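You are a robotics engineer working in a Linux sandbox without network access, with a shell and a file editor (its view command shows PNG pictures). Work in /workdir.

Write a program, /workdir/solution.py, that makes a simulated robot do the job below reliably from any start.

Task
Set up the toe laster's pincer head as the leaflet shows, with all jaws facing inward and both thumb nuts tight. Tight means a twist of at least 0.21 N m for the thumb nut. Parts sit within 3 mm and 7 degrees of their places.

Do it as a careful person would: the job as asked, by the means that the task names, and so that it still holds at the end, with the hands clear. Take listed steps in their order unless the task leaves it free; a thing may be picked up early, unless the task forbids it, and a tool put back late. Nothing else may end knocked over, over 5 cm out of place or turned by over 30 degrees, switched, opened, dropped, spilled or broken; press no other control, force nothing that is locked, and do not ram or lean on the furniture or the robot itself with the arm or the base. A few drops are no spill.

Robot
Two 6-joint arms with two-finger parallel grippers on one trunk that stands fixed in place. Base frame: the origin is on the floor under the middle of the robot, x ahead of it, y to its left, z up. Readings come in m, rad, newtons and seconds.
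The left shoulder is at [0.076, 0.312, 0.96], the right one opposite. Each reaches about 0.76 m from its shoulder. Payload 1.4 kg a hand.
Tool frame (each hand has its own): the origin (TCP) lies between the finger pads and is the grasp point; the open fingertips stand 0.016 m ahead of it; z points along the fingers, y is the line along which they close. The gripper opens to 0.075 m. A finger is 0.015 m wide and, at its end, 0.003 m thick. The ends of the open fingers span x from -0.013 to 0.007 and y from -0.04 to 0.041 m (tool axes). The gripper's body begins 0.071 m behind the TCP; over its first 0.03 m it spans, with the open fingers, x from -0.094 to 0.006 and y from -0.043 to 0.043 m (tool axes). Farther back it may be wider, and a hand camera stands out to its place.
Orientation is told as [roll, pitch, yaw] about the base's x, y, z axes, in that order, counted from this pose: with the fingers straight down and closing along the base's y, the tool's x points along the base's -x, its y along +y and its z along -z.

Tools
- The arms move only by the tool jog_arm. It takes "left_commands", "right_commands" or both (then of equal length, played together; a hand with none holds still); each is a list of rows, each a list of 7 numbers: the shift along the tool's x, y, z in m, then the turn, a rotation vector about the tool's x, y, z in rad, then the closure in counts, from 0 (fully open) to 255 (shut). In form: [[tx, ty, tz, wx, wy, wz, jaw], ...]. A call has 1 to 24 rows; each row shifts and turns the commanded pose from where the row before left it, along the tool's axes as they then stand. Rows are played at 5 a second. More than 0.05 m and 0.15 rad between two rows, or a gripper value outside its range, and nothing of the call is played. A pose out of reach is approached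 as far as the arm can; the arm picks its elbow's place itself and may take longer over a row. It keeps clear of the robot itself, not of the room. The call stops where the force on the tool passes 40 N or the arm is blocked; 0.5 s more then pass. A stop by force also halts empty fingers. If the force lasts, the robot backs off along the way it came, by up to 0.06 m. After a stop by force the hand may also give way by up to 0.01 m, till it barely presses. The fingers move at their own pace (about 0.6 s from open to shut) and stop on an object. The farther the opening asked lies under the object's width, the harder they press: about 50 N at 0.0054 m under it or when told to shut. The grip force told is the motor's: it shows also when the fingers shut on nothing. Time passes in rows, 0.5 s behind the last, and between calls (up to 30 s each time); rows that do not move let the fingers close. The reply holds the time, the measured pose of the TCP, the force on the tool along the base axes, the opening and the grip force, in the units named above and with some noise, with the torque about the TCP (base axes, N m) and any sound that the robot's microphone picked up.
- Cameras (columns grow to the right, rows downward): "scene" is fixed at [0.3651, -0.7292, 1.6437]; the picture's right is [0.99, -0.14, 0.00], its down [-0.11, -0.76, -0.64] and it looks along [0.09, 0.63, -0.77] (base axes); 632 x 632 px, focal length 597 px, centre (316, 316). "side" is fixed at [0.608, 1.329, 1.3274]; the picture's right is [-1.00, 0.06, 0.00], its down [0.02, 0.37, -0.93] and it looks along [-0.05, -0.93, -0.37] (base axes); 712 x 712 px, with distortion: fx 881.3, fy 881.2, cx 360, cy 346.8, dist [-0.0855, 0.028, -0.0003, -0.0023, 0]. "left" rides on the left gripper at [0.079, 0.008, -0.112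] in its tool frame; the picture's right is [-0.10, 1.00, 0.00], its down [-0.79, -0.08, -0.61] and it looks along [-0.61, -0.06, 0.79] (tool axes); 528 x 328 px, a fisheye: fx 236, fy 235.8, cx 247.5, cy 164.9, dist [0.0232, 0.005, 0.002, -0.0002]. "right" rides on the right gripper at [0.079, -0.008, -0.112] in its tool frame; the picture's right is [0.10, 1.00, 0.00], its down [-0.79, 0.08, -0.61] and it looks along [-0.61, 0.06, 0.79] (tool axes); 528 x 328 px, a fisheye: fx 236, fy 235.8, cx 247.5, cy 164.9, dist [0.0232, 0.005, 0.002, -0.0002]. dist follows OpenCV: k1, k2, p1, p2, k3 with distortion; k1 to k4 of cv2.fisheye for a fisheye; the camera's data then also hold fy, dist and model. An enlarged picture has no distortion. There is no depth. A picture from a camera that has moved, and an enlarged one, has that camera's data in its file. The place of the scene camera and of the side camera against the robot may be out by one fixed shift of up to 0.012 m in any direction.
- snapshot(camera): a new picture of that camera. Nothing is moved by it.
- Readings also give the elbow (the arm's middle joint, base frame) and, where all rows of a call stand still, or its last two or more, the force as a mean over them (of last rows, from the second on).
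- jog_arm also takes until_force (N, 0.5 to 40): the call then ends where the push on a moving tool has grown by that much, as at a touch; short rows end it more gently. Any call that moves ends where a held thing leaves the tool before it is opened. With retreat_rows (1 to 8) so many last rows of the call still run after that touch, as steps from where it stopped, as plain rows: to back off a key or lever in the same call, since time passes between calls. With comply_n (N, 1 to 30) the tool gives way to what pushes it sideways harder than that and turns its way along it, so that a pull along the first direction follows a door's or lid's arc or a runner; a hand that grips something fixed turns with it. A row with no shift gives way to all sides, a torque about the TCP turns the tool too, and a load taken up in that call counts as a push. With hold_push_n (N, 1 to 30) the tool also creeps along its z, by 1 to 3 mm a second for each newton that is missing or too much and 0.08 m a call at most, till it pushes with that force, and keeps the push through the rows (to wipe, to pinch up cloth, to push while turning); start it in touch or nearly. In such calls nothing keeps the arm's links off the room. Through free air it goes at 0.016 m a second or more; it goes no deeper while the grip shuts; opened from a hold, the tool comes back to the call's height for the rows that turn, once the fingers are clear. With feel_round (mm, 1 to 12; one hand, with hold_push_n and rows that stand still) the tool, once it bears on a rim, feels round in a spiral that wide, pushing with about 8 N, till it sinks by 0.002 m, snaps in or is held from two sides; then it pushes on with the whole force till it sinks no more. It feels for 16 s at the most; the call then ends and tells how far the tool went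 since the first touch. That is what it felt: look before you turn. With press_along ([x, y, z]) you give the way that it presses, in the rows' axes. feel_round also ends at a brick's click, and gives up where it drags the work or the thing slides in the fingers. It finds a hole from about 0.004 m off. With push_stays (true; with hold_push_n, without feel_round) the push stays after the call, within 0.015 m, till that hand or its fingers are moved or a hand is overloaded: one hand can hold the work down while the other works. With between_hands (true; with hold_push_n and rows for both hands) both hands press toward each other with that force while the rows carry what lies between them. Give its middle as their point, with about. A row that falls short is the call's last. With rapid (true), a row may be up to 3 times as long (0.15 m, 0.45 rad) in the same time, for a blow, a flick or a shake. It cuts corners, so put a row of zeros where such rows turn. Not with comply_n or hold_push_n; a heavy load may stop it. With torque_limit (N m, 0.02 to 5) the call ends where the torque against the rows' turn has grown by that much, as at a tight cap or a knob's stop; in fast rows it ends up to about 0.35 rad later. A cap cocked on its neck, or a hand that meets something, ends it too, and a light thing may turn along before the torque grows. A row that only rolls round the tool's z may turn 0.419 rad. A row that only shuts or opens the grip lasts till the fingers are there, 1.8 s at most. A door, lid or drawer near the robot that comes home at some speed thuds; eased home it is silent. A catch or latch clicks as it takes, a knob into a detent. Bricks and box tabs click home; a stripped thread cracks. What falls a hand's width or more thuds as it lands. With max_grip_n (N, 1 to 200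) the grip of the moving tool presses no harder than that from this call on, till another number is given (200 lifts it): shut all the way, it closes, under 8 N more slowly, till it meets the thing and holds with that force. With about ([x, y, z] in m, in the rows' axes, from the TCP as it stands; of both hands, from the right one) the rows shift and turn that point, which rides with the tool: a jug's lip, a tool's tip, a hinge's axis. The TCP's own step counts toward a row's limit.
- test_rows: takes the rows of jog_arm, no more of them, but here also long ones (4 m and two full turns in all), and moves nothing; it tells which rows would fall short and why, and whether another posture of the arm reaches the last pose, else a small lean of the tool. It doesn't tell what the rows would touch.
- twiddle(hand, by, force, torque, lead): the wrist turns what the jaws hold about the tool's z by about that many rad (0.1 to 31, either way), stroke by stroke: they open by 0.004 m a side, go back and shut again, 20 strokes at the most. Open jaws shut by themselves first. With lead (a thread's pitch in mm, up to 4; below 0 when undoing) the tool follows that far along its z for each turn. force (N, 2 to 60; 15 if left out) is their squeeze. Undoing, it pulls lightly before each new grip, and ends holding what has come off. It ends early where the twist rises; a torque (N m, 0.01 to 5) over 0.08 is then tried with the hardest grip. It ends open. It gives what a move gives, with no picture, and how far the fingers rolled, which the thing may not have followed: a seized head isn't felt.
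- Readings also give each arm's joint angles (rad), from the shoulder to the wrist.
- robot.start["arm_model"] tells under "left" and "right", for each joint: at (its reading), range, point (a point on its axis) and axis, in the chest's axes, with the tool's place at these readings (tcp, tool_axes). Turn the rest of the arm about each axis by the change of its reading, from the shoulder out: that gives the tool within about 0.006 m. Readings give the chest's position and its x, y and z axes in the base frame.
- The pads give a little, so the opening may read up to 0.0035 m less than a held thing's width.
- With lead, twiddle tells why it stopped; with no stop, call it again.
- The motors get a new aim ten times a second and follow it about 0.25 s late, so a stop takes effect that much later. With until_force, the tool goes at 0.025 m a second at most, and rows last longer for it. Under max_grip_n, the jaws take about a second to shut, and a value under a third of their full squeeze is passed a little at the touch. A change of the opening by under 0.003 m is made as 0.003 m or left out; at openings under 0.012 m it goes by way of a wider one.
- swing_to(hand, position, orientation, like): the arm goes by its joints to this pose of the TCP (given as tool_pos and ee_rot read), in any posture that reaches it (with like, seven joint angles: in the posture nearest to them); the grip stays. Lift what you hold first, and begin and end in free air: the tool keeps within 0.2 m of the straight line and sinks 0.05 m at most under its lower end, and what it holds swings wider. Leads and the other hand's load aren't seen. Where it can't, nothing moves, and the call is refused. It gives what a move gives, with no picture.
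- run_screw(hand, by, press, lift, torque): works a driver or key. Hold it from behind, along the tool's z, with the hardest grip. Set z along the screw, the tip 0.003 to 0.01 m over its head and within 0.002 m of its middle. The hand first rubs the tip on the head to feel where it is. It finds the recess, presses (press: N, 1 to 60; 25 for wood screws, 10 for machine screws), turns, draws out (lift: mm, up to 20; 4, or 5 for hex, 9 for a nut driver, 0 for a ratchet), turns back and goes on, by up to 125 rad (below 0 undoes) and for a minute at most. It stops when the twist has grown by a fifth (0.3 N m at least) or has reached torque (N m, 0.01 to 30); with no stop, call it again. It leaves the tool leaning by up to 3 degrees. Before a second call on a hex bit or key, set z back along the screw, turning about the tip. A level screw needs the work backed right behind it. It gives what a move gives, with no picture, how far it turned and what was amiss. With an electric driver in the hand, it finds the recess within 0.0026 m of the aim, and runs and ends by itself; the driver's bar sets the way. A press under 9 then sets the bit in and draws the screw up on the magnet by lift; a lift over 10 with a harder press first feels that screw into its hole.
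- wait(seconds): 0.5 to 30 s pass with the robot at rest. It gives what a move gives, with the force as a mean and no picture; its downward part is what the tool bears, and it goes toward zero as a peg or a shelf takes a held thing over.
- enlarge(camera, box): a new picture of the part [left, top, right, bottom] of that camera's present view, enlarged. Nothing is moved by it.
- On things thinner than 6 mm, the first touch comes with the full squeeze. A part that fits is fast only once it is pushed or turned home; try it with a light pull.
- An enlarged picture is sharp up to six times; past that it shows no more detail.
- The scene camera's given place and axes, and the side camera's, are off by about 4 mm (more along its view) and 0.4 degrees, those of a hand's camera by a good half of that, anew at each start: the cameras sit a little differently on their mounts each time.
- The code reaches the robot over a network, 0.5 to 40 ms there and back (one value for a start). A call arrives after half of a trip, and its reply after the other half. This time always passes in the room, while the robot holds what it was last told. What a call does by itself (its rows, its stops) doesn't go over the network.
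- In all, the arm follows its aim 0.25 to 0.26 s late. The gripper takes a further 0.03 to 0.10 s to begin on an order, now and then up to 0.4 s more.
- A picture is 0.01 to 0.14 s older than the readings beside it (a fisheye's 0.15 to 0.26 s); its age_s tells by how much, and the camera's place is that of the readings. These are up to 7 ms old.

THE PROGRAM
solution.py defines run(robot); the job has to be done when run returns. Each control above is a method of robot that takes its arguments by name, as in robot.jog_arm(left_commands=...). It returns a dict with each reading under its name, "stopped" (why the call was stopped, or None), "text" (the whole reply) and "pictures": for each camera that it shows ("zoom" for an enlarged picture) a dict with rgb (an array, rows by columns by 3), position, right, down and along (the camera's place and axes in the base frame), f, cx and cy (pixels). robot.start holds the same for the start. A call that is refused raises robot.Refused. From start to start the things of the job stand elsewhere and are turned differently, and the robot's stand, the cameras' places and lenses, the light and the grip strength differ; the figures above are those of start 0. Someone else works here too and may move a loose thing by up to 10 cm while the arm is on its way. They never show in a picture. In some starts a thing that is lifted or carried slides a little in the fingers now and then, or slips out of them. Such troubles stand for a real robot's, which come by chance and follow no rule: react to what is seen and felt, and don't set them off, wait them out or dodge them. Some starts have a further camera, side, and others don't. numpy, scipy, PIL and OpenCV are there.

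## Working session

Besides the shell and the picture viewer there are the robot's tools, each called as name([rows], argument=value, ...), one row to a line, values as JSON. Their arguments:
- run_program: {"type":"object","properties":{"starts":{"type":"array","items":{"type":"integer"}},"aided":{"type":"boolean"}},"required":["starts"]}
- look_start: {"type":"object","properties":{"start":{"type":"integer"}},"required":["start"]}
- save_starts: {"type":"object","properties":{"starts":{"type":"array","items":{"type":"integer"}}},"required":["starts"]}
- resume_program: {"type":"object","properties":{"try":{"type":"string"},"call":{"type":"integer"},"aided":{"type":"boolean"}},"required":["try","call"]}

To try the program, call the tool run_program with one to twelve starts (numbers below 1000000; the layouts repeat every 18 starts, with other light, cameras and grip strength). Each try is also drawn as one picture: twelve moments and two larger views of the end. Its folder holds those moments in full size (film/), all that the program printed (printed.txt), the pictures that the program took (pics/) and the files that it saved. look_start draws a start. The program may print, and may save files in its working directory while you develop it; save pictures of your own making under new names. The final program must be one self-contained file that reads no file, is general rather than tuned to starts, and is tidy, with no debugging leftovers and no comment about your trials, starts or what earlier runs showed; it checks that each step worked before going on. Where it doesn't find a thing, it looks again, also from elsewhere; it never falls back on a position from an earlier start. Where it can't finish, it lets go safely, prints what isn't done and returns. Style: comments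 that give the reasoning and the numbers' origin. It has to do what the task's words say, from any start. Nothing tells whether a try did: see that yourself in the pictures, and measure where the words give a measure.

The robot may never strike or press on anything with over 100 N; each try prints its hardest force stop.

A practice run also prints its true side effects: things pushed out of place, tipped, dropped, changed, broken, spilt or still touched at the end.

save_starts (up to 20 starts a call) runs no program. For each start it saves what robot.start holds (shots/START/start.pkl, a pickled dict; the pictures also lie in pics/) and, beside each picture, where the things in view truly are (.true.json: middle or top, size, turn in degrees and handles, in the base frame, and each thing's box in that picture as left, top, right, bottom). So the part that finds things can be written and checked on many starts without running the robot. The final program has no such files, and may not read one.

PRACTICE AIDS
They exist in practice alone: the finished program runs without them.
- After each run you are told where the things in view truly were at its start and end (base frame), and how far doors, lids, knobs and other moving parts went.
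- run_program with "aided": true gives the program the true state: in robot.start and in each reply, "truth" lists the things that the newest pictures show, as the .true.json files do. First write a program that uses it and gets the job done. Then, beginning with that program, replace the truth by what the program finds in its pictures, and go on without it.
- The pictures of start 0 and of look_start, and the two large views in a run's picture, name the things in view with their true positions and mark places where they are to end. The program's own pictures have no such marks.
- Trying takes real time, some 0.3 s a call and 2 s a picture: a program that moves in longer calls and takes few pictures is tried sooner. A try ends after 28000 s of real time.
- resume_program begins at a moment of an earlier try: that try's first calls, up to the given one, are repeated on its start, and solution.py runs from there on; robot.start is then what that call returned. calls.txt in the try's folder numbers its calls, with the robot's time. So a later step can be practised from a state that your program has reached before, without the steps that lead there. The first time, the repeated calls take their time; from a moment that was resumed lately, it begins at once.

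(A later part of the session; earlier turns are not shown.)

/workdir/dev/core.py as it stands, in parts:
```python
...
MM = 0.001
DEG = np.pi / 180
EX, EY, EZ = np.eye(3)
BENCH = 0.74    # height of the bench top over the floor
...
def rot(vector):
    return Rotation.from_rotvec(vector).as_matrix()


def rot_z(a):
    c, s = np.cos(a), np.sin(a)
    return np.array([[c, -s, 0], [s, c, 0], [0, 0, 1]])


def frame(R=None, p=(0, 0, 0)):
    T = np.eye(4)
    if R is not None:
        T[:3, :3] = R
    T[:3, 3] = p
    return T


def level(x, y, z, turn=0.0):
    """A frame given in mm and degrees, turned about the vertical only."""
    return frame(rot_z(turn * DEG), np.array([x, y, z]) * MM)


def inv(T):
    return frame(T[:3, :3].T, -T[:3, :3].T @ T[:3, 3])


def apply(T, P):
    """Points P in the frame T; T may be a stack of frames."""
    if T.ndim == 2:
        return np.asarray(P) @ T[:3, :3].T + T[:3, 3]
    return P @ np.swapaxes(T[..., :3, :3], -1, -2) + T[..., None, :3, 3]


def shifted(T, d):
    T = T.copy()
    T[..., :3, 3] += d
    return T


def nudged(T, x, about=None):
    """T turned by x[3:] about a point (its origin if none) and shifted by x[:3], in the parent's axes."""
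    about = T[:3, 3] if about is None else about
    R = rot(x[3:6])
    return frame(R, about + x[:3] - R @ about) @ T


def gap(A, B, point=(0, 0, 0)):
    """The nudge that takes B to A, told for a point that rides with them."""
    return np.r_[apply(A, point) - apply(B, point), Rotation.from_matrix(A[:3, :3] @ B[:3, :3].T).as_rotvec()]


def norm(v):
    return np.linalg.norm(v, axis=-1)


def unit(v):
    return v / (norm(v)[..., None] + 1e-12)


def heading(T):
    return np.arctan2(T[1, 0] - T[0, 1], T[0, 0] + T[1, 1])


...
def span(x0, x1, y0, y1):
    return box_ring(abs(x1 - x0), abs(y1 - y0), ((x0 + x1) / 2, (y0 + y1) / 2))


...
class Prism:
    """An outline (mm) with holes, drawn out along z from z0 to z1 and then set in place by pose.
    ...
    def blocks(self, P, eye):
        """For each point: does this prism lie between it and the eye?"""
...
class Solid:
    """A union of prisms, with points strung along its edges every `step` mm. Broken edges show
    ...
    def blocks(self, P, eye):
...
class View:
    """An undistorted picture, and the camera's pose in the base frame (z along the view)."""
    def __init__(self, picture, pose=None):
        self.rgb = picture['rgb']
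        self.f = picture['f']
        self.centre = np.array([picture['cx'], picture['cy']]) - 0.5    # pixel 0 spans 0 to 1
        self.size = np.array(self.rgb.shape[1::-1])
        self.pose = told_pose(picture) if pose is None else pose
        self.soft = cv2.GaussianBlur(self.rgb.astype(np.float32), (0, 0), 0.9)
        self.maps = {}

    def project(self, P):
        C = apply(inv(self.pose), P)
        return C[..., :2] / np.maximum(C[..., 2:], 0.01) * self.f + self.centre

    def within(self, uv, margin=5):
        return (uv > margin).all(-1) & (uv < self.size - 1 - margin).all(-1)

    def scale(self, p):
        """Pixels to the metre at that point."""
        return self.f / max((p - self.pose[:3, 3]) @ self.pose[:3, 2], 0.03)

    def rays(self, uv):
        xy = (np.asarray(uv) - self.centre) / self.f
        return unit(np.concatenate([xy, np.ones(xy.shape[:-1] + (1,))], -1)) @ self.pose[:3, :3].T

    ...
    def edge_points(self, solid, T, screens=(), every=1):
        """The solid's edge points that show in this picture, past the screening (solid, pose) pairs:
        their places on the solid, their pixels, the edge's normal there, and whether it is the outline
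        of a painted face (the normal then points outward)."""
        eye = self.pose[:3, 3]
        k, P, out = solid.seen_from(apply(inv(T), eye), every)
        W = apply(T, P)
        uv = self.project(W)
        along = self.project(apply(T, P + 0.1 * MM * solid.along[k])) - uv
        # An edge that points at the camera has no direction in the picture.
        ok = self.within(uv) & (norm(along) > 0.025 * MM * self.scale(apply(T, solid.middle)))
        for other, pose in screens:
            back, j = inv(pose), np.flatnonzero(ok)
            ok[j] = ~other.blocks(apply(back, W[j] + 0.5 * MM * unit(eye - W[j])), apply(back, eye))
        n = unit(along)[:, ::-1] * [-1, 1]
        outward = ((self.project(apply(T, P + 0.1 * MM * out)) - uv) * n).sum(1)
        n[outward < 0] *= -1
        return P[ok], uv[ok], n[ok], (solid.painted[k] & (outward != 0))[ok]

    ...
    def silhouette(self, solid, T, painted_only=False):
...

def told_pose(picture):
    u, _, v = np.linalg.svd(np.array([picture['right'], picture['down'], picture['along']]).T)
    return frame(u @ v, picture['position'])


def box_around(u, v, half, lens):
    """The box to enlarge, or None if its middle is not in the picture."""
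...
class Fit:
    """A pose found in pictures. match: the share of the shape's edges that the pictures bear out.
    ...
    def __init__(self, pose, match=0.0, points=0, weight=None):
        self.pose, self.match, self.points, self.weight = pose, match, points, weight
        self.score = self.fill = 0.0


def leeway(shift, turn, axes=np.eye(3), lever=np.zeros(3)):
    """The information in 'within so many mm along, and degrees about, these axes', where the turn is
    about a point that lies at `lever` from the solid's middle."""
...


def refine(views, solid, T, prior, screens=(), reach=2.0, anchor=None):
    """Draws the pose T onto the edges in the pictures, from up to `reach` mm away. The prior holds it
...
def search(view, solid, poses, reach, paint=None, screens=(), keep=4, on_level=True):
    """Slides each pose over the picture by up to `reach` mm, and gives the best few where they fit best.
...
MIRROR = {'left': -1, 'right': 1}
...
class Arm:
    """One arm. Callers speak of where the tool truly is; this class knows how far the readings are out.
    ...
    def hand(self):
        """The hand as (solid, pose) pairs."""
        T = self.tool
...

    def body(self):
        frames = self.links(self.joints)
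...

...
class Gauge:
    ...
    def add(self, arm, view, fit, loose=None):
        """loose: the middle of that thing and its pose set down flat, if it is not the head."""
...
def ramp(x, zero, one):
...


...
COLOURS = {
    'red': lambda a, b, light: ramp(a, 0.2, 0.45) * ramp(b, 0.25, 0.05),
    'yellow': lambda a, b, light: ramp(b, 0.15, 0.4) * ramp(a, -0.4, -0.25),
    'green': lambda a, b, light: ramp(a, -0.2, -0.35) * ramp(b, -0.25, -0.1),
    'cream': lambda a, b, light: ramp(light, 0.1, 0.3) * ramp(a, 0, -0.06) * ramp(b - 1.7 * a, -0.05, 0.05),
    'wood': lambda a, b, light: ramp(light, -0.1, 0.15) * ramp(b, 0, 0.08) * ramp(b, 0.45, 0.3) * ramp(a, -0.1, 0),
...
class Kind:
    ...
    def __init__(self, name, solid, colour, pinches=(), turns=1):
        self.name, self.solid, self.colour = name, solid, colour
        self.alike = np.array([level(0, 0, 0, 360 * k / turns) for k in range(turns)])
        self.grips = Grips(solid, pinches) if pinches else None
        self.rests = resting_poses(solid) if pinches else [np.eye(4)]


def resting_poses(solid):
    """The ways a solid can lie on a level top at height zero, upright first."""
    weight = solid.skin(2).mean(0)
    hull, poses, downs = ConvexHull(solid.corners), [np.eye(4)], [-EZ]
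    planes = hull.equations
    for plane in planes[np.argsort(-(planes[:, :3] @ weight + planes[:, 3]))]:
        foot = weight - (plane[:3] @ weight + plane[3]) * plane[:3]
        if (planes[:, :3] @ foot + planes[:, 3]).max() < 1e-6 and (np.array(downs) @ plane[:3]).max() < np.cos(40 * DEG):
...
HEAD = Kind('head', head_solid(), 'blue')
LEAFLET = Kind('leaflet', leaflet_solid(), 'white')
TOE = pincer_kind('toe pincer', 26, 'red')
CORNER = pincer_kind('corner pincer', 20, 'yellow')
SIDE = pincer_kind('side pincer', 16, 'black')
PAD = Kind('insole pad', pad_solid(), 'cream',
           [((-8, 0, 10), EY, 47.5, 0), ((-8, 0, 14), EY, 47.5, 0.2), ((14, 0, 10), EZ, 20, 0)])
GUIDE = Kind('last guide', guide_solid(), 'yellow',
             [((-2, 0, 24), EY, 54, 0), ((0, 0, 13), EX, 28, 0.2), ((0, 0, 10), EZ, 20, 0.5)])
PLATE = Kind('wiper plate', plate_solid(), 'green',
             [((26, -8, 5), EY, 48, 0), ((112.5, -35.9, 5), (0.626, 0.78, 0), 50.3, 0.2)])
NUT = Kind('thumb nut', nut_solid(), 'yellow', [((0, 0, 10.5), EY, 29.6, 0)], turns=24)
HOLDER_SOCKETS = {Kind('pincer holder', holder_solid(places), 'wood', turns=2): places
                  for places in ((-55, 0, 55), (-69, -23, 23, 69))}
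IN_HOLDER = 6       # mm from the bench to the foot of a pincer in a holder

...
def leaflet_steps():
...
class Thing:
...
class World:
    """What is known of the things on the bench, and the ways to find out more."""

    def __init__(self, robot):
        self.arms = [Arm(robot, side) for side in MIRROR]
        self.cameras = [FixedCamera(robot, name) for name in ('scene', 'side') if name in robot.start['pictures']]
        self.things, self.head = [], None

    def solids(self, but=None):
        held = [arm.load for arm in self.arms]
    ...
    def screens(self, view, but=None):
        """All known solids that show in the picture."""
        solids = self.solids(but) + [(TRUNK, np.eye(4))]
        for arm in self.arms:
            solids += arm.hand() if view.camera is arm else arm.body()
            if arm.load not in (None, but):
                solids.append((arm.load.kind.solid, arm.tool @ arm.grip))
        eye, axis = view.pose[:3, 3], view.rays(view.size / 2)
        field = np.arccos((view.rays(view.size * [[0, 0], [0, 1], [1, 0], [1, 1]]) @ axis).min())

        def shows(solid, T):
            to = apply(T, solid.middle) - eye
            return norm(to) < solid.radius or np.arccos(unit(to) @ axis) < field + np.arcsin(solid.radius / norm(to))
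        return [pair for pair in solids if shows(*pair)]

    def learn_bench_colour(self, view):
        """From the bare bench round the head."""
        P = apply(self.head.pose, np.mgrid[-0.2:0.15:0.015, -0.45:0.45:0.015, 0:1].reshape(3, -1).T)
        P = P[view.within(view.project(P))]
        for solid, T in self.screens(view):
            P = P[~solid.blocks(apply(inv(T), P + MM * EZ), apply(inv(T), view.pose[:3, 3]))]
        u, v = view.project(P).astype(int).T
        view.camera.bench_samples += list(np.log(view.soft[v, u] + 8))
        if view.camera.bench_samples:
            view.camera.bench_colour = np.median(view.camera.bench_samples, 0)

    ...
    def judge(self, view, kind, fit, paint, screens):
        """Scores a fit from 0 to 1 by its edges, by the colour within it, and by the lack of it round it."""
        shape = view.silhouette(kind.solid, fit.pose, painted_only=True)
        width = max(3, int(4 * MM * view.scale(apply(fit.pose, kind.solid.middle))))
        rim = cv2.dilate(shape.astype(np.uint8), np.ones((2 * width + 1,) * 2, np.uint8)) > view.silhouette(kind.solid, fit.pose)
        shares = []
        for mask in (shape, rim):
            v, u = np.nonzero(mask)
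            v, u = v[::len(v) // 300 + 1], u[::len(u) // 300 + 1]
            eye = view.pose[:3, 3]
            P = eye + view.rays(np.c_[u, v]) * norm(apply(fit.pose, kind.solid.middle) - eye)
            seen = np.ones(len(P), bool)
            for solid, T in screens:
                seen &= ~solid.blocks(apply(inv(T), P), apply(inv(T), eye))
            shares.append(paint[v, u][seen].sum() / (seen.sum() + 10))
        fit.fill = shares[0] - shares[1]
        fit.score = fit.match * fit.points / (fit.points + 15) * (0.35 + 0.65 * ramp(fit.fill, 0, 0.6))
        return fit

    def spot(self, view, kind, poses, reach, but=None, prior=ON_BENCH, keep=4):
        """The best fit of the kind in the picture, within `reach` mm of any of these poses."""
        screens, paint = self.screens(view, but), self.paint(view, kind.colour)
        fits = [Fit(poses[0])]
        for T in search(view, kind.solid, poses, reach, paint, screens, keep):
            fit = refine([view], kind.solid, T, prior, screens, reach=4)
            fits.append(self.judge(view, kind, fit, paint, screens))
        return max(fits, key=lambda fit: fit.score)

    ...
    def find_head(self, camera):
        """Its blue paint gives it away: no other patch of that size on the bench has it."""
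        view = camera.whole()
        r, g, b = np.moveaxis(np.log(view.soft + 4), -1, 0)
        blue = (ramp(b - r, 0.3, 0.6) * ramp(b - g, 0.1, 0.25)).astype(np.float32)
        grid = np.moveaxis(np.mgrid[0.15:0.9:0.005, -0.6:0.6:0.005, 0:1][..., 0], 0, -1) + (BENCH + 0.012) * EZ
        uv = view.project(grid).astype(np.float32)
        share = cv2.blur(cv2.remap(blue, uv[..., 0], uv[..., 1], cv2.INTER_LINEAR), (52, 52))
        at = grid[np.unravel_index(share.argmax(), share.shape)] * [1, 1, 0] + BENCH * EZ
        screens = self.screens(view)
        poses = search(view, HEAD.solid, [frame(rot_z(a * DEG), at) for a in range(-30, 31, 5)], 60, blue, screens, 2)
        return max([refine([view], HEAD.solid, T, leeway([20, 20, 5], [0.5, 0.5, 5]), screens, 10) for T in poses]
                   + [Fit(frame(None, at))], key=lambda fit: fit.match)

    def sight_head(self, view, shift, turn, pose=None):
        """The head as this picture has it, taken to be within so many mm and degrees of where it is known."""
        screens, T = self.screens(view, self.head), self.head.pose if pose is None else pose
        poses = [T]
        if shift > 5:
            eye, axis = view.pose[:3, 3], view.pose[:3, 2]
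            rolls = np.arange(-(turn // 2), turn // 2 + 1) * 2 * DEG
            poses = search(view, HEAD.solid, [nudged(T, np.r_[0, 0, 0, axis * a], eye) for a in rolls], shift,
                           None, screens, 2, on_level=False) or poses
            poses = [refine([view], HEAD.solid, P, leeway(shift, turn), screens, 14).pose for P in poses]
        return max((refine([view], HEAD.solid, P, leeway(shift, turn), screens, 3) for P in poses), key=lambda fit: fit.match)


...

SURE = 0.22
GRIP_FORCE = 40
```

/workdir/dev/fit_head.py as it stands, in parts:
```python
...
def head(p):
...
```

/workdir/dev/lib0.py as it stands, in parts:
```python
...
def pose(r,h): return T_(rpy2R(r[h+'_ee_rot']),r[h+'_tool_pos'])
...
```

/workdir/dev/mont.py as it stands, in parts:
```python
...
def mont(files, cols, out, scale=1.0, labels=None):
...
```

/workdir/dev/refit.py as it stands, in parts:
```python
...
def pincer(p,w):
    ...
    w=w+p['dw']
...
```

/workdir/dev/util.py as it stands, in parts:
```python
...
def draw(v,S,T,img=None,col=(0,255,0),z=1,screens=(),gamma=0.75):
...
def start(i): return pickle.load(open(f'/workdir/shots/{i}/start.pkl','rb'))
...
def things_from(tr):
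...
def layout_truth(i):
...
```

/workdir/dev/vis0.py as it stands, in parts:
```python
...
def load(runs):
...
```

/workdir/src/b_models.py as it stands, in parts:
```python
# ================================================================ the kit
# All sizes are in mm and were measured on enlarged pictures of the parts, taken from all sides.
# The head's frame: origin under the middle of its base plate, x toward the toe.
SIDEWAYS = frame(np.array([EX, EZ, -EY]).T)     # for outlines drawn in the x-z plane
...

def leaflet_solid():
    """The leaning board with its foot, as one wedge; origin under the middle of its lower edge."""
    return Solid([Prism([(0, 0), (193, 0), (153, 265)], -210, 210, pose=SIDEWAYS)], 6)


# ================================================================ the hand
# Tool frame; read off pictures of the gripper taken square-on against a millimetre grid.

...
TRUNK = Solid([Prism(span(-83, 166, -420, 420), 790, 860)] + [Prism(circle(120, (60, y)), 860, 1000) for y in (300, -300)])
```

View /tmp/m.jpg

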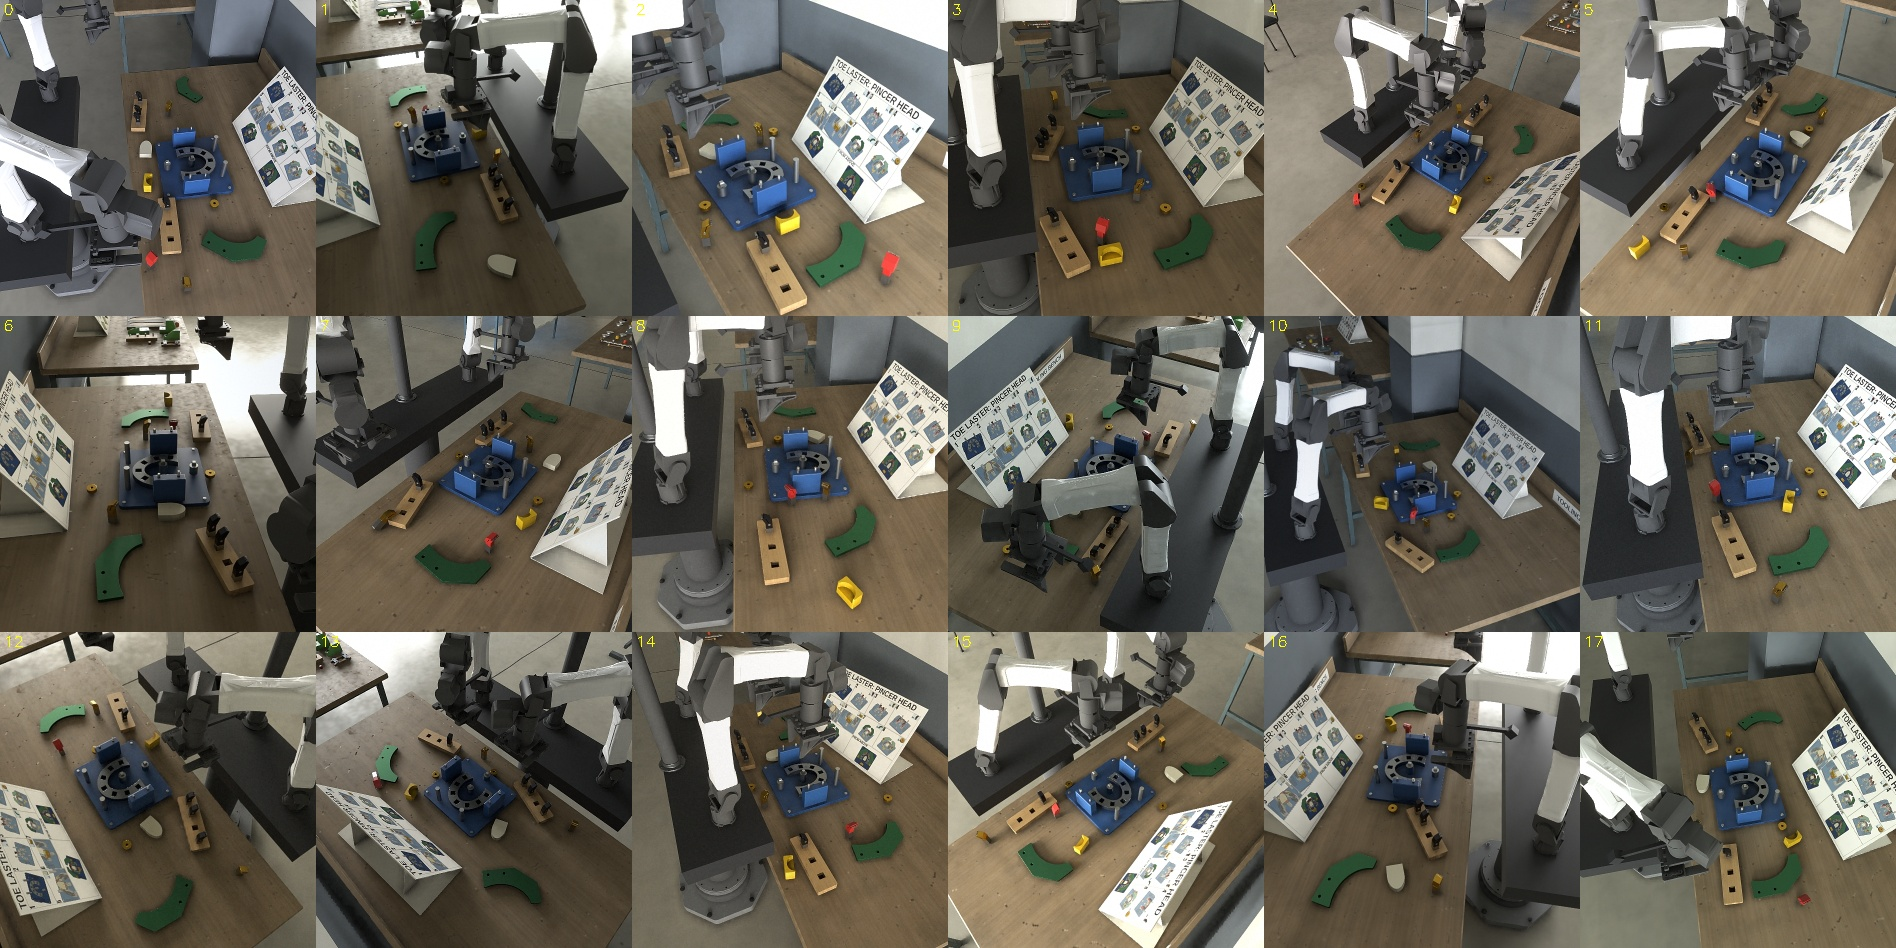

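```bash
cd /workdir; export OMP_NUM_THREADS=1 OPENBLAS_NUM_THREADS=1
python3 - <<'E'
import re
p='src/b_models.py';s=open(p).read()
old=s[s.index('def leaflet_solid'):s.index('# ================================================================ the hand')]
new='''def leaflet_solid():
    """The board leans back at 60 degrees on a foot; origin under the middle of its lower edge."""
    return Solid([Prism(span(0, 306, -210, 210), -1, 0, pose=frame(rot(-60 * DEG * EY)), hide='bs'),
                  Prism([(3, 0), (193, 0), (154, 260)], -205, 205, False, pose=SIDEWAYS, hide='bts')], 6)


'''
open(p,'w').write(s.replace(old,new))
p='src/e_kit.py';s=open(p).read()
s=s.replace('''        self.rests = resting_poses(solid) if pinches else [np.eye(4)]
''','''        self.rests = resting_poses(solid) if pinches else [np.eye(4)]
        painted = np.vstack([p.corners for p in solid.prisms if p.painted])
        self.patch_middle = (painted.min(0) + painted.max(0)) / 2
        self.patch_area = ConvexHull(painted).area / 4      # the mean shadow of a convex body

    def turned(self, rests, step):
        """These poses in all turns about the vertical that differ, `step` degrees apart."""
        return [level(0, 0, 0, turn) @ T for T in rests
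                for turn in np.arange(0, 360 / (len(self.alike) if abs(T[2, 2]) > 0.99 else 1), step)]
''')
open(p,'w').write(s)
E
cat > src/g_world.py <<'E'


# ================================================================ seeing the bench

class FixedCamera:
    def __init__(self, robot, name):
        self.robot, self.name, self.lens = robot, name, robot.start['pictures'][name]
        self.pose = told_pose(self.lens)
        self.bench_colour, self.bench_samples = None, []

    def whole(self):
        h, w = self.lens['rgb'].shape[:2]
        return self.enlarged([0, 0, w, h])

    def look(self, point, radius):
        c, lens = apply(inv(self.pose), point), self.lens
        xy = c[:2] / max(c[2], 0.01)
        u, v = [lens['cx'], lens['cy']] + lens['f'] * xy * (1 + lens.get('dist', [0])[0] * xy @ xy)
        box = box_around(u, v, lens['f'] * radius / norm(c), lens)
        return box and self.enlarged(box)

    def enlarged(self, box):
        view = View(self.robot.enlarge(camera=self.name, box=box)['pictures']['zoom'], self.pose)
        view.camera = self
        return view


ON_BENCH = leeway([20, 20, 0.7], [0.3, 0.3, 20])    # a thing that rests on the bench can only slide and turn
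IN_SOCKET = leeway(1.5, 1.5)
FOUND = 0.33        # the score at which a thing counts as found where nothing was known of it
SURE = 0.22         # the score that bears it out where it was expected


class World:
    """What is known of the things on the bench, and the ways to find out more."""

    def __init__(self, robot):
        self.arms = [Arm(robot, side) for side in MIRROR]
        self.cameras = [FixedCamera(robot, name) for name in ('scene', 'side') if name in robot.start['pictures']]
        self.seats = leaflet_steps()
        self.things, self.head = [], None
        self.leads = []     # (colour, place) of the patches that no shape has fitted

    def missing(self):
        wanted = [seat.kind for seat in self.seats] + list(HOLDER_SOCKETS)
        return [kind for kind in dict.fromkeys(wanted) if sum(t.kind is kind for t in self.things) < wanted.count(kind)]

    def solids(self, but=None):
        held = [arm.load for arm in self.arms]
        return [(t.kind.solid, t.pose) for t in self.things if t is not but and t not in held]

    def screens(self, view, but=None):
        """All known solids that show in the picture."""
        solids = self.solids(but) + [(TRUNK, np.eye(4))]
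        for arm in self.arms:
            solids += arm.hand() if view.camera is arm else arm.body()
            if arm.load not in (None, but):
                solids.append((arm.load.kind.solid, arm.tool @ arm.grip))
        eye, axis = view.pose[:3, 3], view.rays(view.size / 2)
        field = np.arccos((view.rays(view.size * [[0, 0], [0, 1], [1, 0], [1, 1]]) @ axis).min())

        def shows(solid, T):
            to = apply(T, solid.middle) - eye
            return norm(to) < solid.radius or np.arccos(unit(to) @ axis) < field + np.arcsin(solid.radius / norm(to))
        return [pair for pair in solids if shows(*pair)]

    def learn_bench_colour(self, view):
        """From the bare bench round the head."""
        P = apply(self.head.pose, np.mgrid[-0.2:0.15:0.015, -0.45:0.45:0.015, 0:1].reshape(3, -1).T)
        P = P[view.within(view.project(P))]
        P = P[~hidden(P + MM * EZ, view.pose[:3, 3], self.screens(view))]
        u, v = view.project(P).astype(int).T
        view.camera.bench_samples += list(np.log(view.soft[v, u] + 8))
        if view.camera.bench_samples:
            view.camera.bench_colour = np.median(view.camera.bench_samples, 0)

    @staticmethod
    def paint(view, colour):
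        if colour not in view.paints:
            r, g, b = np.moveaxis(np.log(view.soft + 8) - view.camera.bench_colour, -1, 0)
            view.paints[colour] = COLOURS[colour](r - g, g - b, g).astype(np.float32)
        return view.paints[colour]

    def judge(self, view, kind, fit, screens):
        """Scores a fit from 0 to 1 by its edges, by the colour within it, and by the lack of it round it."""
        middle, eye = apply(fit.pose, kind.solid.middle), view.pose[:3, 3]
        shape = view.silhouette(kind.solid, fit.pose, painted_only=True)
        width = max(3, int(4 * MM * view.scale(middle)))
        rim = cv2.dilate(shape.astype(np.uint8), np.ones((2 * width + 1,) * 2, np.uint8)) > view.silhouette(kind.solid, fit.pose)
        shares = []
        for mask in (shape, rim):
            v, u = np.nonzero(mask)
            v, u = v[::len(v) // 300 + 1], u[::len(u) // 300 + 1]
            seen = ~hidden(eye + view.rays(np.c_[u, v]) * norm(middle - eye), eye, screens)
            shares.append(self.paint(view, kind.colour)[v, u][seen].sum() / (seen.sum() + 10))
        fit.kind, fit.fill = kind, shares[0] - shares[1]
        fit.score = fit.match * fit.points / (fit.points + 15) * (0.35 + 0.65 * ramp(fit.fill, 0, 0.6))
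        return fit

    def spot(self, view, kind, poses, reach, but=None, prior=ON_BENCH, keep=4):
        """The best fit of the kind in the picture, within `reach` mm of any of these poses."""
        screens, fits = self.screens(view, but), [Fit(poses[0])]
        for T in search(view, kind.solid, poses, reach, self.paint(view, kind.colour), screens, keep):
            fits.append(self.judge(view, kind, refine([view], kind.solid, T, prior, screens, reach=4), screens))
        return max(fits, key=lambda fit: fit.score)

    # ---- the fixtures

    def find_head(self, camera):
        """Its blue paint gives it away: no other patch of that size on the bench has it."""
        view = camera.whole()
        r, g, b = np.moveaxis(np.log(view.soft + 4), -1, 0)
        blue = (ramp(b - r, 0.3, 0.6) * ramp(b - g, 0.1, 0.25)).astype(np.float32)
        grid = np.moveaxis(np.mgrid[0.15:0.9:0.005, -0.6:0.6:0.005, 0:1][..., 0], 0, -1) + (BENCH + 0.012) * EZ
        uv = view.project(grid).astype(np.float32)
        share = cv2.blur(cv2.remap(blue, uv[..., 0], uv[..., 1], cv2.INTER_LINEAR), (52, 52))
        at = grid[np.unravel_index(share.argmax(), share.shape)] * [1, 1, 0] + BENCH * EZ
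        screens = self.screens(view)
        poses = search(view, HEAD.solid, [frame(rot_z(a * DEG), at) for a in range(-30, 31, 5)], 60, blue, screens, 2)
        return max([refine([view], HEAD.solid, T, leeway([20, 20, 5], [0.5, 0.5, 5]), screens, 10) for T in poses]
                   + [Fit(frame(None, at))], key=lambda fit: fit.match)

    def sight_head(self, view, shift, turn):
        """The head as this picture has it, taken to be within so many mm and degrees of where it is known."""
        screens, T = self.screens(view, self.head), self.head.pose
        poses = [T]
        if shift > 5:
            eye, axis = view.pose[:3, 3], view.pose[:3, 2]
            rolls = np.arange(-(turn // 2), turn // 2 + 1) * 2 * DEG
            poses = search(view, HEAD.solid, [nudged(T, np.r_[0, 0, 0, axis * a], eye) for a in rolls], shift,
                           None, screens, 2, on_level=False) or poses
            poses = [refine([view], HEAD.solid, P, leeway(shift, turn), screens, 14).pose for P in poses]
        return max((refine([view], HEAD.solid, P, leeway(shift, turn), screens, 3) for P in poses), key=lambda fit: fit.match)

    def anchor(self, camera):
        """Sets a fixed camera's place right by the head, so that it and the arms agree."""
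        view = camera.look(self.head.middle, 0.2)
        fit = view and self.sight_head(view, 20, 0.5)
        if fit and fit.match > 0.35:
            camera.pose = self.head.pose @ inv(fit.pose) @ camera.pose
        self.learn_bench_colour(camera.whole())

    def sight_leaflet(self, view):
        """It stands somewhere behind the head and faces the robot."""
        screens, fits = [s for s in self.screens(view) if s[0] is not LEAFLET.solid], [Fit(np.eye(4))]
        poses = [self.head.pose @ level(x, 0, 0, turn) for x in (200, 330) for turn in range(-24, 25, 4)]
        for T in search(view, LEAFLET.solid, poses, 200, self.paint(view, 'white'), screens):
            for reach in (25, 8):
                fit = refine([view], LEAFLET.solid, T, leeway([40, 40, 4], [0.5, 0.5, 5]), screens, reach)
                T = fit.pose
            fits.append(self.judge(view, LEAFLET, fit, screens))
        return max(fits, key=lambda fit: fit.score)

    # ---- loose things

    def patches(self, view, kinds):
        """Pixels in the middle of the patches that could be one of these kinds, the likeliest first."""
        colour = kinds[0].colour
        paint = self.paint(view, colour).copy()
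        for solid, T in self.screens(view):
            if solid in COLOUR_OF and COLOUR_OF[solid] not in (colour, 'white'):
                continue
            mask = view.silhouette(solid, T).astype(np.uint8)
            paint[cv2.dilate(mask, np.ones((5, 5), np.uint8)) > 0] = 0
        solid_paint = cv2.morphologyEx((paint > 0.4).astype(np.uint8), cv2.MORPH_OPEN, np.ones((3, 3), np.uint8))
        count, labels, stats, middles = cv2.connectedComponentsWithStats(solid_paint)
        strength = np.bincount(labels.ravel(), paint.ravel(), count) / stats[:, 4].clip(1)
        ranked = []
        for k in range(1, count):
            at = view.on_level(middles[k], BENCH + 0.015)
            area = stats[k, 4] / view.scale(at) ** 2
            likeness = strength[k] * max(min(area / kind.patch_area, kind.patch_area / area) for kind in kinds)
            if likeness > 0.06 and 0.1 < at[0] < 0.9 and abs(at[1]) < 0.85:
                ranked.append((likeness, middles[k]))
        return [uv for _, uv in sorted(ranked, key=lambda pair: -pair[0])]

    def identify(self, view, kind, ray, upright):
        """The best fit of a kind whose colour lies on that line of sight, standing or lying on the bench."""
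        eye = view.pose[:3, 3]
        poses = []
        for T in kind.turned(kind.rests[:1] if upright else kind.rests[1:], 6 if kind.solid.radius > 0.07 else 15):
            patch = apply(T, kind.patch_middle)
            poses.append(shifted(T, eye + ray * (BENCH + patch[2] - eye[2]) / ray[2] - patch))
        return self.spot(view, kind, poses, 6 + 400 * kind.solid.radius, keep=5) if poses else Fit(np.eye(4))

    def scan(self, view):
        """Looks closely at the patches in the picture that have the colour of a missing thing."""
        for colour in ('wood', 'green', 'cream', 'red', 'yellow', 'black'):
            if colour == 'black':
                self.scan_holders(view.camera)
            tried = []
            while len(tried) < 5:
                kinds = [kind for kind in self.missing() if kind.colour == colour]
                patches = [uv for uv in (kinds and self.patches(view, kinds)) if all(norm(uv - t) > 4 for t in tried)]
                if not patches:
                    break
                at = view.on_level(patches[0], BENCH + 0.015)
                close = view.camera.look(at, 1.4 * max(kind.solid.radius for kind in kinds) + 0.012)
                fits = [Fit(np.eye(4))]
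                for upright in (True, False) if close else ():
                    if max(fit.score for fit in fits) < 0.55:
                        fits += [self.identify(close, kind, view.rays(patches[0]), upright) for kind in kinds]
                fit = max(fits, key=lambda fit: fit.score)
                if fit.score > FOUND:
                    self.things.append(Thing(fit.kind, fit.pose))
                else:
                    tried.append(patches[0])
                    self.leads.append((colour, at))

    def scan_holders(self, camera):
        """Black on a dark ground makes no patch to go by, so each socket is asked whether it has a pincer."""
        for holder in [t for t in self.things if t.kind in HOLDER_SOCKETS]:
            view = SIDE in self.missing() and camera.look(holder.middle + 0.03 * EZ, 0.11)
            sockets = [holder.pose @ level(0, y, IN_HOLDER) for y in HOLDER_SOCKETS[holder.kind]]
            while view and SIDE in self.missing():
                empty = [T for T in sockets if all(norm((t.pose - T)[:2, 3]) > 0.015 for t in self.things if t.kind is SIDE)]
                fits = [self.spot(view, SIDE, [T, T @ level(0, 0, 0, 180)], 2, prior=IN_SOCKET) for T in empty]
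                fit = max(fits + [Fit(holder.pose)], key=lambda fit: fit.score)
                if fit.score < FOUND:
                    break
                self.things.append(Thing(SIDE, fit.pose))
E
python3 - <<'E'
p='/workdir/src/c_vision.py';s=open(p).read()
s=s.replace("        self.maps = {}\n","        self.maps, self.paints = {}, {}\n")
s=s.replace('''        for other, pose in screens:
            back, j = inv(pose), np.flatnonzero(ok)
            ok[j] = ~other.blocks(apply(back, W[j] + 0.5 * MM * unit(eye - W[j])), apply(back, eye))
''','''        ok[ok] = ~hidden(W[ok] + 0.5 * MM * unit(eye - W[ok]), eye, screens)
''')
s=s.replace('''def told_pose(picture):''','''def hidden(P, eye, screens):
    """Which of the points the (solid, pose) pairs hide from the eye."""
    hit = np.zeros(len(P), bool)
    for solid, T in screens:
        back = inv(T)
        hit[~hit] = solid.blocks(apply(back, P[~hit]), apply(back, eye))
    return hit


def told_pose(picture):''')
s=s.replace("        self.score = self.fill = 0.0\n","        self.kind, self.score, self.fill = None, 0.0, 0.0\n")
open(p,'w').write(s)
p='/workdir/src/e_kit.py';s=open(p).read()
s=s.replace('''IN_HOLDER = 6 ''','''COLOUR_OF = {kind.solid: kind.colour for kind in (HEAD, LEAFLET, TOE, CORNER, SIDE, PAD, GUIDE, PLATE, NUT, *HOLDER_SOCKETS)}
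IN_HOLDER = 6 ''')
open(p,'w').write(s)
p='/workdir/src/h_job.py';s=open(p).read()
s=s.replace("SURE = 0.22\n","")
open(p,'w').write(s)
E
cd dev; python3 build.py
cat > emu.py <<'E'
from util import *
class Emu:
    """offline robot: enlarge from saved mosaics"""
    def __init__(s,S):
        d=pickle.load(open(f'/workdir/dev/mos/{S}.pkl','rb'));s.start=d['start'];s.q=d['q'];s.can={};s.n=0
        for n,ts in d['cams'].items():
            F=4*s.start['pictures'][n]['f'];N=int(4.3*s.start['pictures'][n]['rgb'].shape[0]);C=np.zeros((N,N,3),np.uint8)
            for f,cx,cy,j in ts:
                im=cv2.imdecode(j,1);k=F/f
                M=np.array([[k,0,N/2-.5-k*(cx-.5)],[0,k,N/2-.5-k*(cy-.5)]])
                w=cv2.warpAffine(im,M,(N,N),flags=cv2.INTER_LINEAR,borderMode=cv2.BORDER_REPLICATE)
                m=cv2.warpAffine(np.ones(im.shape[:2],np.uint8),M,(N,N),flags=cv2.INTER_NEAREST)>0
                C[m]=w[m]
            s.can[n]=(F,N,C)
    def enlarge(s,camera,box):
        s.n+=1;L=s.start['pictures'][camera];F,N,C=s.can[camera];size=L['rgb'].shape[0]
        K=np.array([[L['f'],0,L['cx']],[0,L['f'],L['cy']],[0,0,1]])
        l,t,r,b=box;mx,my=(l+r)/2,(t+b)/2
        xy=cv2.undistortPoints(np.array([[[l,my],[r,my],[mx,t],[mx,b]]],float),K,np.array(L.get('dist',[0.]*5),float))[:,0]
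        x0,x1,y0,y1=xy[0,0],xy[1,0],xy[2,1],xy[3,1];f=size/max(x1-x0,y1-y0);w,h=int(round(f*(x1-x0))),int(round(f*(y1-y0)))
        cx,cy=-x0*f,-y0*f;k=f/F;src=C
        if k<.7: src=cv2.GaussianBlur(C,(0,0),.45/k)
        M=np.array([[k,0,cx-.5-k*(N/2-.5)],[0,k,cy-.5-k*(N/2-.5)]])
        return {'pictures':{'zoom':dict(L,rgb=cv2.warpAffine(src,M,(w,h),flags=cv2.INTER_LINEAR),f=f,cx=cx,cy=cy)}}
heads=pickle.load(open('/workdir/dev/heads.pkl','rb'))
def world(S):
    r=Emu(S);w=World(r)
    for a,q in zip(w.arms,r.q): a.q=q
    return r,w
def compare(w,S):
    tr=[t for t in things_from(layout_truth(S)) if t.kind is not LEAFLET];out=[];used=set()
    for t in w.things:
        if t.kind in (HEAD,LEAFLET): continue
        c=[o for o in tr if o.kind is t.kind];o=min(c,key=lambda o:norm(o.middle-t.middle));used.add(o)
        d=norm(o.middle-t.middle)/MM;a=min(norm(gap(o.pose@A,t.pose)[3:]) for A in t.kind.alike)/DEG
        if d>6 or a>(8 if t.kind is not NUT else 12): out.append('%s!%.0fmm/%.0f°(s%.2f)'%(t.kind.name[:4],d,a,getattr(t,'score',0)))
    return out+['no '+o.kind.name for o in tr if o not in used]
E
cat > survey_test.py <<'E'
from emu import *
import core
for S in map(int,sys.argv[1:]):
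  for ci in (0,1):
    r,w=world(S);t0=time.time();cam=w.cameras[ci]
    hf=w.find_head(cam);true=frame(None,(*heads[S%18][:2,3],BENCH))
    w.head=Thing(HEAD,true);w.things=[w.head];w.anchor(cam)
    v=cam.whole();lf=w.sight_leaflet(v)
    if lf.score>.2: w.things.append(Thing(LEAFLET,lf.pose))
    best={};oj=w.judge
    def judge(view,kind,fit,screens):
        fit=oj(view,kind,fit,screens);best[id(fit.pose)]=(fit,view,screens);return fit
    w.judge=judge
    w.scan(v)
    ims=[];lab=[]
    for t in w.things[1:]:
        if id(t.pose) in best:
            fit,view,sc=best[id(t.pose)];t.score=fit.score
    img=None
    for t in w.things: img=draw(v,t.kind.solid,t.pose,img,z=1.5,screens=w.screens(v,t))
    cv2.imwrite(f'/tmp/sv_{S}_{ci}.jpg',img)
    print(S,cam.name,'head %.2f %.0fmm'%(hf.match,norm((hf.pose-true)[:2,3])/MM),'leaf %.2f'%lf.score,((lf.pose-true)[:2,3]/MM).round(),round(heading(lf.pose)/DEG),'n',r.n,'%.0fs'%(time.time()-t0),
       'scores',' '.join('%s%d'%(t.kind.name[0]+t.kind.name[2],100*t.score) for t in w.things if hasattr(t,'score')),compare(w,S),flush=True)
E
(python3 survey_test.py 36 38 39 40 42 43 > /tmp/a.txt 2>&1 & python3 survey_test.py 45 46 47 49 52 53 > /tmp/b.txt 2>&1; wait); cat /tmp/a.txt /tmp/b.txt
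```

```text
36 scene head 0.86 8mm leaf 0.91 [231. -10.] 1 n 21 11s scores pn37 wp75 wp82 is79 te61 tu62 cr56 cr62 ls68 tu49 sd48 sd45 sd44 ['no pincer holder', 'no side pincer']
36 side head 0.75 14mm leaf 0.89 [236.   9.] 3 n 21 10s scores pn72 pn55 wp79 wp71 is85 te60 cr70 ls76 tu70 cr57 sd73 sd38 ['no side pincer', 'no side pincer', 'no thumb nut']
38 scene head 0.84 7mm leaf 0.73 [184. -75.] -7 n 17 8s scores pn63 pn77 wp76 wp79 is76 te62 ls80 cr54 tu59 tu50 cr65 sd73 sd70 sd62 sd55 []
38 side head 0.81 1mm leaf 0.33 [167. -46.] -18 n 20 10s scores pn78 wp55 wp65 is49 te68 cr64 tu63 ['wipe!1mm/180°(s0.56)', 'no corner pincer', 'no last guide', 'no pincer holder', 'no side pincer', 'no side pincer', 'no side pincer', 'no side pincer', 'no thumb nut']
39 scene head 0.32 66mm leaf 0.88 [231. -23.] 2 n 24 10s scores pn78 wp77 wp79 te71 tu72 cr64 tu67 ls78 ['no corner pincer', 'no insole pad', 'no pincer holder', 'no side pincer', 'no side pincer', 'no side pincer', 'no side pincer']
39 side head 0.71 11mm leaf 0.59 [231. -51.] 1 n 23 14s scores wp86 te54 cr60 cr62 ls66 tu42 tu49 sd41 sd48 sd36 ['side!18mm/2°(s0.42)', 'side!17mm/0°(s0.49)', 'side!14mm/0°(s0.36)', 'no insole pad', 'no pincer holder', 'no pincer holder', 'no side pincer', 'no wiper plate']
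40 scene head 0.86 6mm leaf 0.91 [260. -69.] -9 n 17 5s scores pn58 pn55 wp83 wp79 is85 te59 ls67 tu62 cr64 tu64 cr59 sd58 sd56 sd55 sd54 []
40 side head 0.79 9mm leaf 0.87 [263. -52.] -7 n 19 9s scores pn69 wp73 te68 tu57 tu67 ls76 cr63 sd75 sd45 ['side!22mm/1°(s0.45)', 'no corner pincer', 'no insole pad', 'no pincer holder', 'no side pincer', 'no side pincer', 'no wiper plate']
42 scene head 0.81 7mm leaf 0.87 [277.  10.] 5 n 25 12s scores pn79 wp79 wp79 te62 tu68 ls76 cr64 cr70 sd72 ['no insole pad', 'no pincer holder', 'no side pincer', 'no side pincer', 'no side pincer', 'no thumb nut']
42 side head 0.65 58mm leaf 0.86 [276.  20.] 5 n 18 8s scores pn80 pn51 wp68 wp80 te68 ls71 cr58 tu62 tu58 cr57 sd37 sd78 sd66 sd76 ['no insole pad']
43 scene head 0.85 8mm leaf 0.89 [254.  -1.] 3 n 17 7s scores pn77 pn56 wp75 wp77 is84 te64 ls70 tu54 cr56 tu54 sd70 sd70 sd68 sd63 ['no corner pincer']
43 side head 0.68 7mm leaf 0.70 [267. -18.] 3 n 18 11s scores wp86 is62 te64 ls68 cr64 tu67 tu68 sd41 sd38 sd33 sd37 ['side!14mm/0°(s0.41)', 'side!234mm/122°(s0.38)', 'side!121mm/65°(s0.33)', 'side!177mm/114°(s0.38)', 'no corner pincer', 'no pincer holder', 'no pincer holder', 'no side pincer', 'no side pincer', 'no wiper plate']
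45 scene head 0.78 5mm leaf 0.88 [241.  95.] -4 n 17 7s scores pn79 pn54 wp83 wp84 is74 te64 tu62 ls77 tu65 cr63 cr42 sd76 sd71 sd68 sd65 []
45 side head 0.78 11mm leaf 0.83 [250. 107.] -3 n 21 13s scores pn65 wp78 wp44 te66 tu67 ls81 cr66 sd77 sd39 ['wipe!23mm/180°(s0.44)', 'side!552mm/64°(s0.39)', 'no corner pincer', 'no insole pad', 'no pincer holder', 'no side pincer', 'no side pincer', 'no thumb nut']
46 scene head 0.87 11mm leaf 0.92 [249. -56.] 2 n 17 6s scores pn66 pn64 wp85 wp79 is88 te69 ls73 cr71 tu64 cr59 tu60 sd70 sd59 sd59 sd55 []
46 side head 0.77 3mm leaf 0.88 [255. -32.] 4 n 17 7s scores pn75 pn53 wp80 wp77 is36 te71 cr62 cr67 ls75 tu55 tu49 sd69 sd60 sd58 sd59 ['inso!468mm/90°(s0.36)', 'side!9mm/2°(s0.58)']
47 scene head 0.85 10mm leaf 0.89 [249. -16.] 5 n 18 7s scores pn80 pn49 wp83 wp80 is81 te54 ls81 tu60 tu65 cr60 cr62 sd77 sd73 sd71 sd68 []
47 side head 0.66 21mm leaf 0.85 [255.  -5.] 5 n 24 13s scores pn76 wp74 wp36 is81 te53 tu70 ls83 cr64 tu72 cr53 sd62 sd36 ['wipe!105mm/180°(s0.36)', 'corn!9mm/179°(s0.53)', 'side!230mm/90°(s0.36)', 'no pincer holder', 'no side pincer', 'no side pincer', 'no side pincer']
49 scene head 0.62 14mm leaf 0.90 [238. -33.] 4 n 19 9s scores wp83 wp78 is88 te60 cr55 cr77 ls64 tu63 tu51 sd48 ['toe !6mm/170°(s0.60)', 'side!12mm/1°(s0.48)', 'no pincer holder', 'no pincer holder', 'no side pincer', 'no side pincer', 'no side pincer']
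49 side head 0.69 10mm leaf 0.88 [244. -13.] 5 n 19 10s scores pn77 wp76 te59 ls77 tu67 cr35 sd75 ['toe !5mm/170°(s0.59)', 'no corner pincer', 'no insole pad', 'no pincer holder', 'no side pincer', 'no side pincer', 'no side pincer', 'no thumb nut', 'no wiper plate']
52 scene head 0.87 7mm leaf 0.84 [238. 117.] -11 n 18 9s scores wp86 wp84 is73 te66 ls73 tu59 tu74 sd41 sd64 ['side!183mm/119°(s0.42)', 'side!10mm/0°(s0.64)', 'no corner pincer', 'no corner pincer', 'no pincer holder', 'no pincer holder', 'no side pincer', 'no side pincer', 'no side pincer']
52 side head 0.54 20mm leaf 0.91 [241. 101.] -10 n 21 12s scores wp88 wp61 is86 te62 tu64 ls56 cr63 tu49 sd60 sd60 sd49 ['side!253mm/131°(s0.61)', 'side!11mm/0°(s0.61)', 'side!13mm/0°(s0.49)', 'no corner pincer', 'no pincer holder', 'no pincer holder', 'no side pincer', 'no side pincer']
53 scene head 0.86 6mm leaf 0.92 [ 248. -117.] 7 n 17 7s scores pn65 pn57 wp85 wp78 is77 te56 cr57 cr64 tu60 tu68 ls59 sd61 sd56 sd55 sd61 []
53 side head 0.45 207mm leaf 0.08 [ 578. -189.] -22 n 17 12s scores pn42 wp85 wp63 is57 te62 ls56 sd73 sd71 ['wipe!47mm/180°(s0.63)', 'last!33mm/125°(s0.56)', 'no corner pincer', 'no corner pincer', 'no pincer holder', 'no side pincer', 'no side pincer', 'no thumb nut', 'no thumb nut']
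```

```bash
cd /workdir/dev; export OMP_NUM_THREADS=1 OPENBLAS_NUM_THREADS=1; cat > t.py <<'E'
from emu import *
ims=[]
for S in (36,39,42,49,52):
    r,w=world(S);cam=w.cameras[0];w.head=Thing(HEAD,frame(None,(*heads[S%18][:2,3],BENCH)));w.things=[w.head];w.anchor(cam);v=cam.whole()
    ims.append(cv2.resize(cv2.imread(f'/tmp/sv_{S}_0.jpg'),(632,632),interpolation=cv2.INTER_AREA))
    ims.append((255*np.dstack([w.paint(v,c) for c in ('cream','wood','yellow')])).astype(np.uint8))
mont(ims,4,'/tmp/m.jpg',.75)
E
python3 t.py
```

```text
(no output)
```

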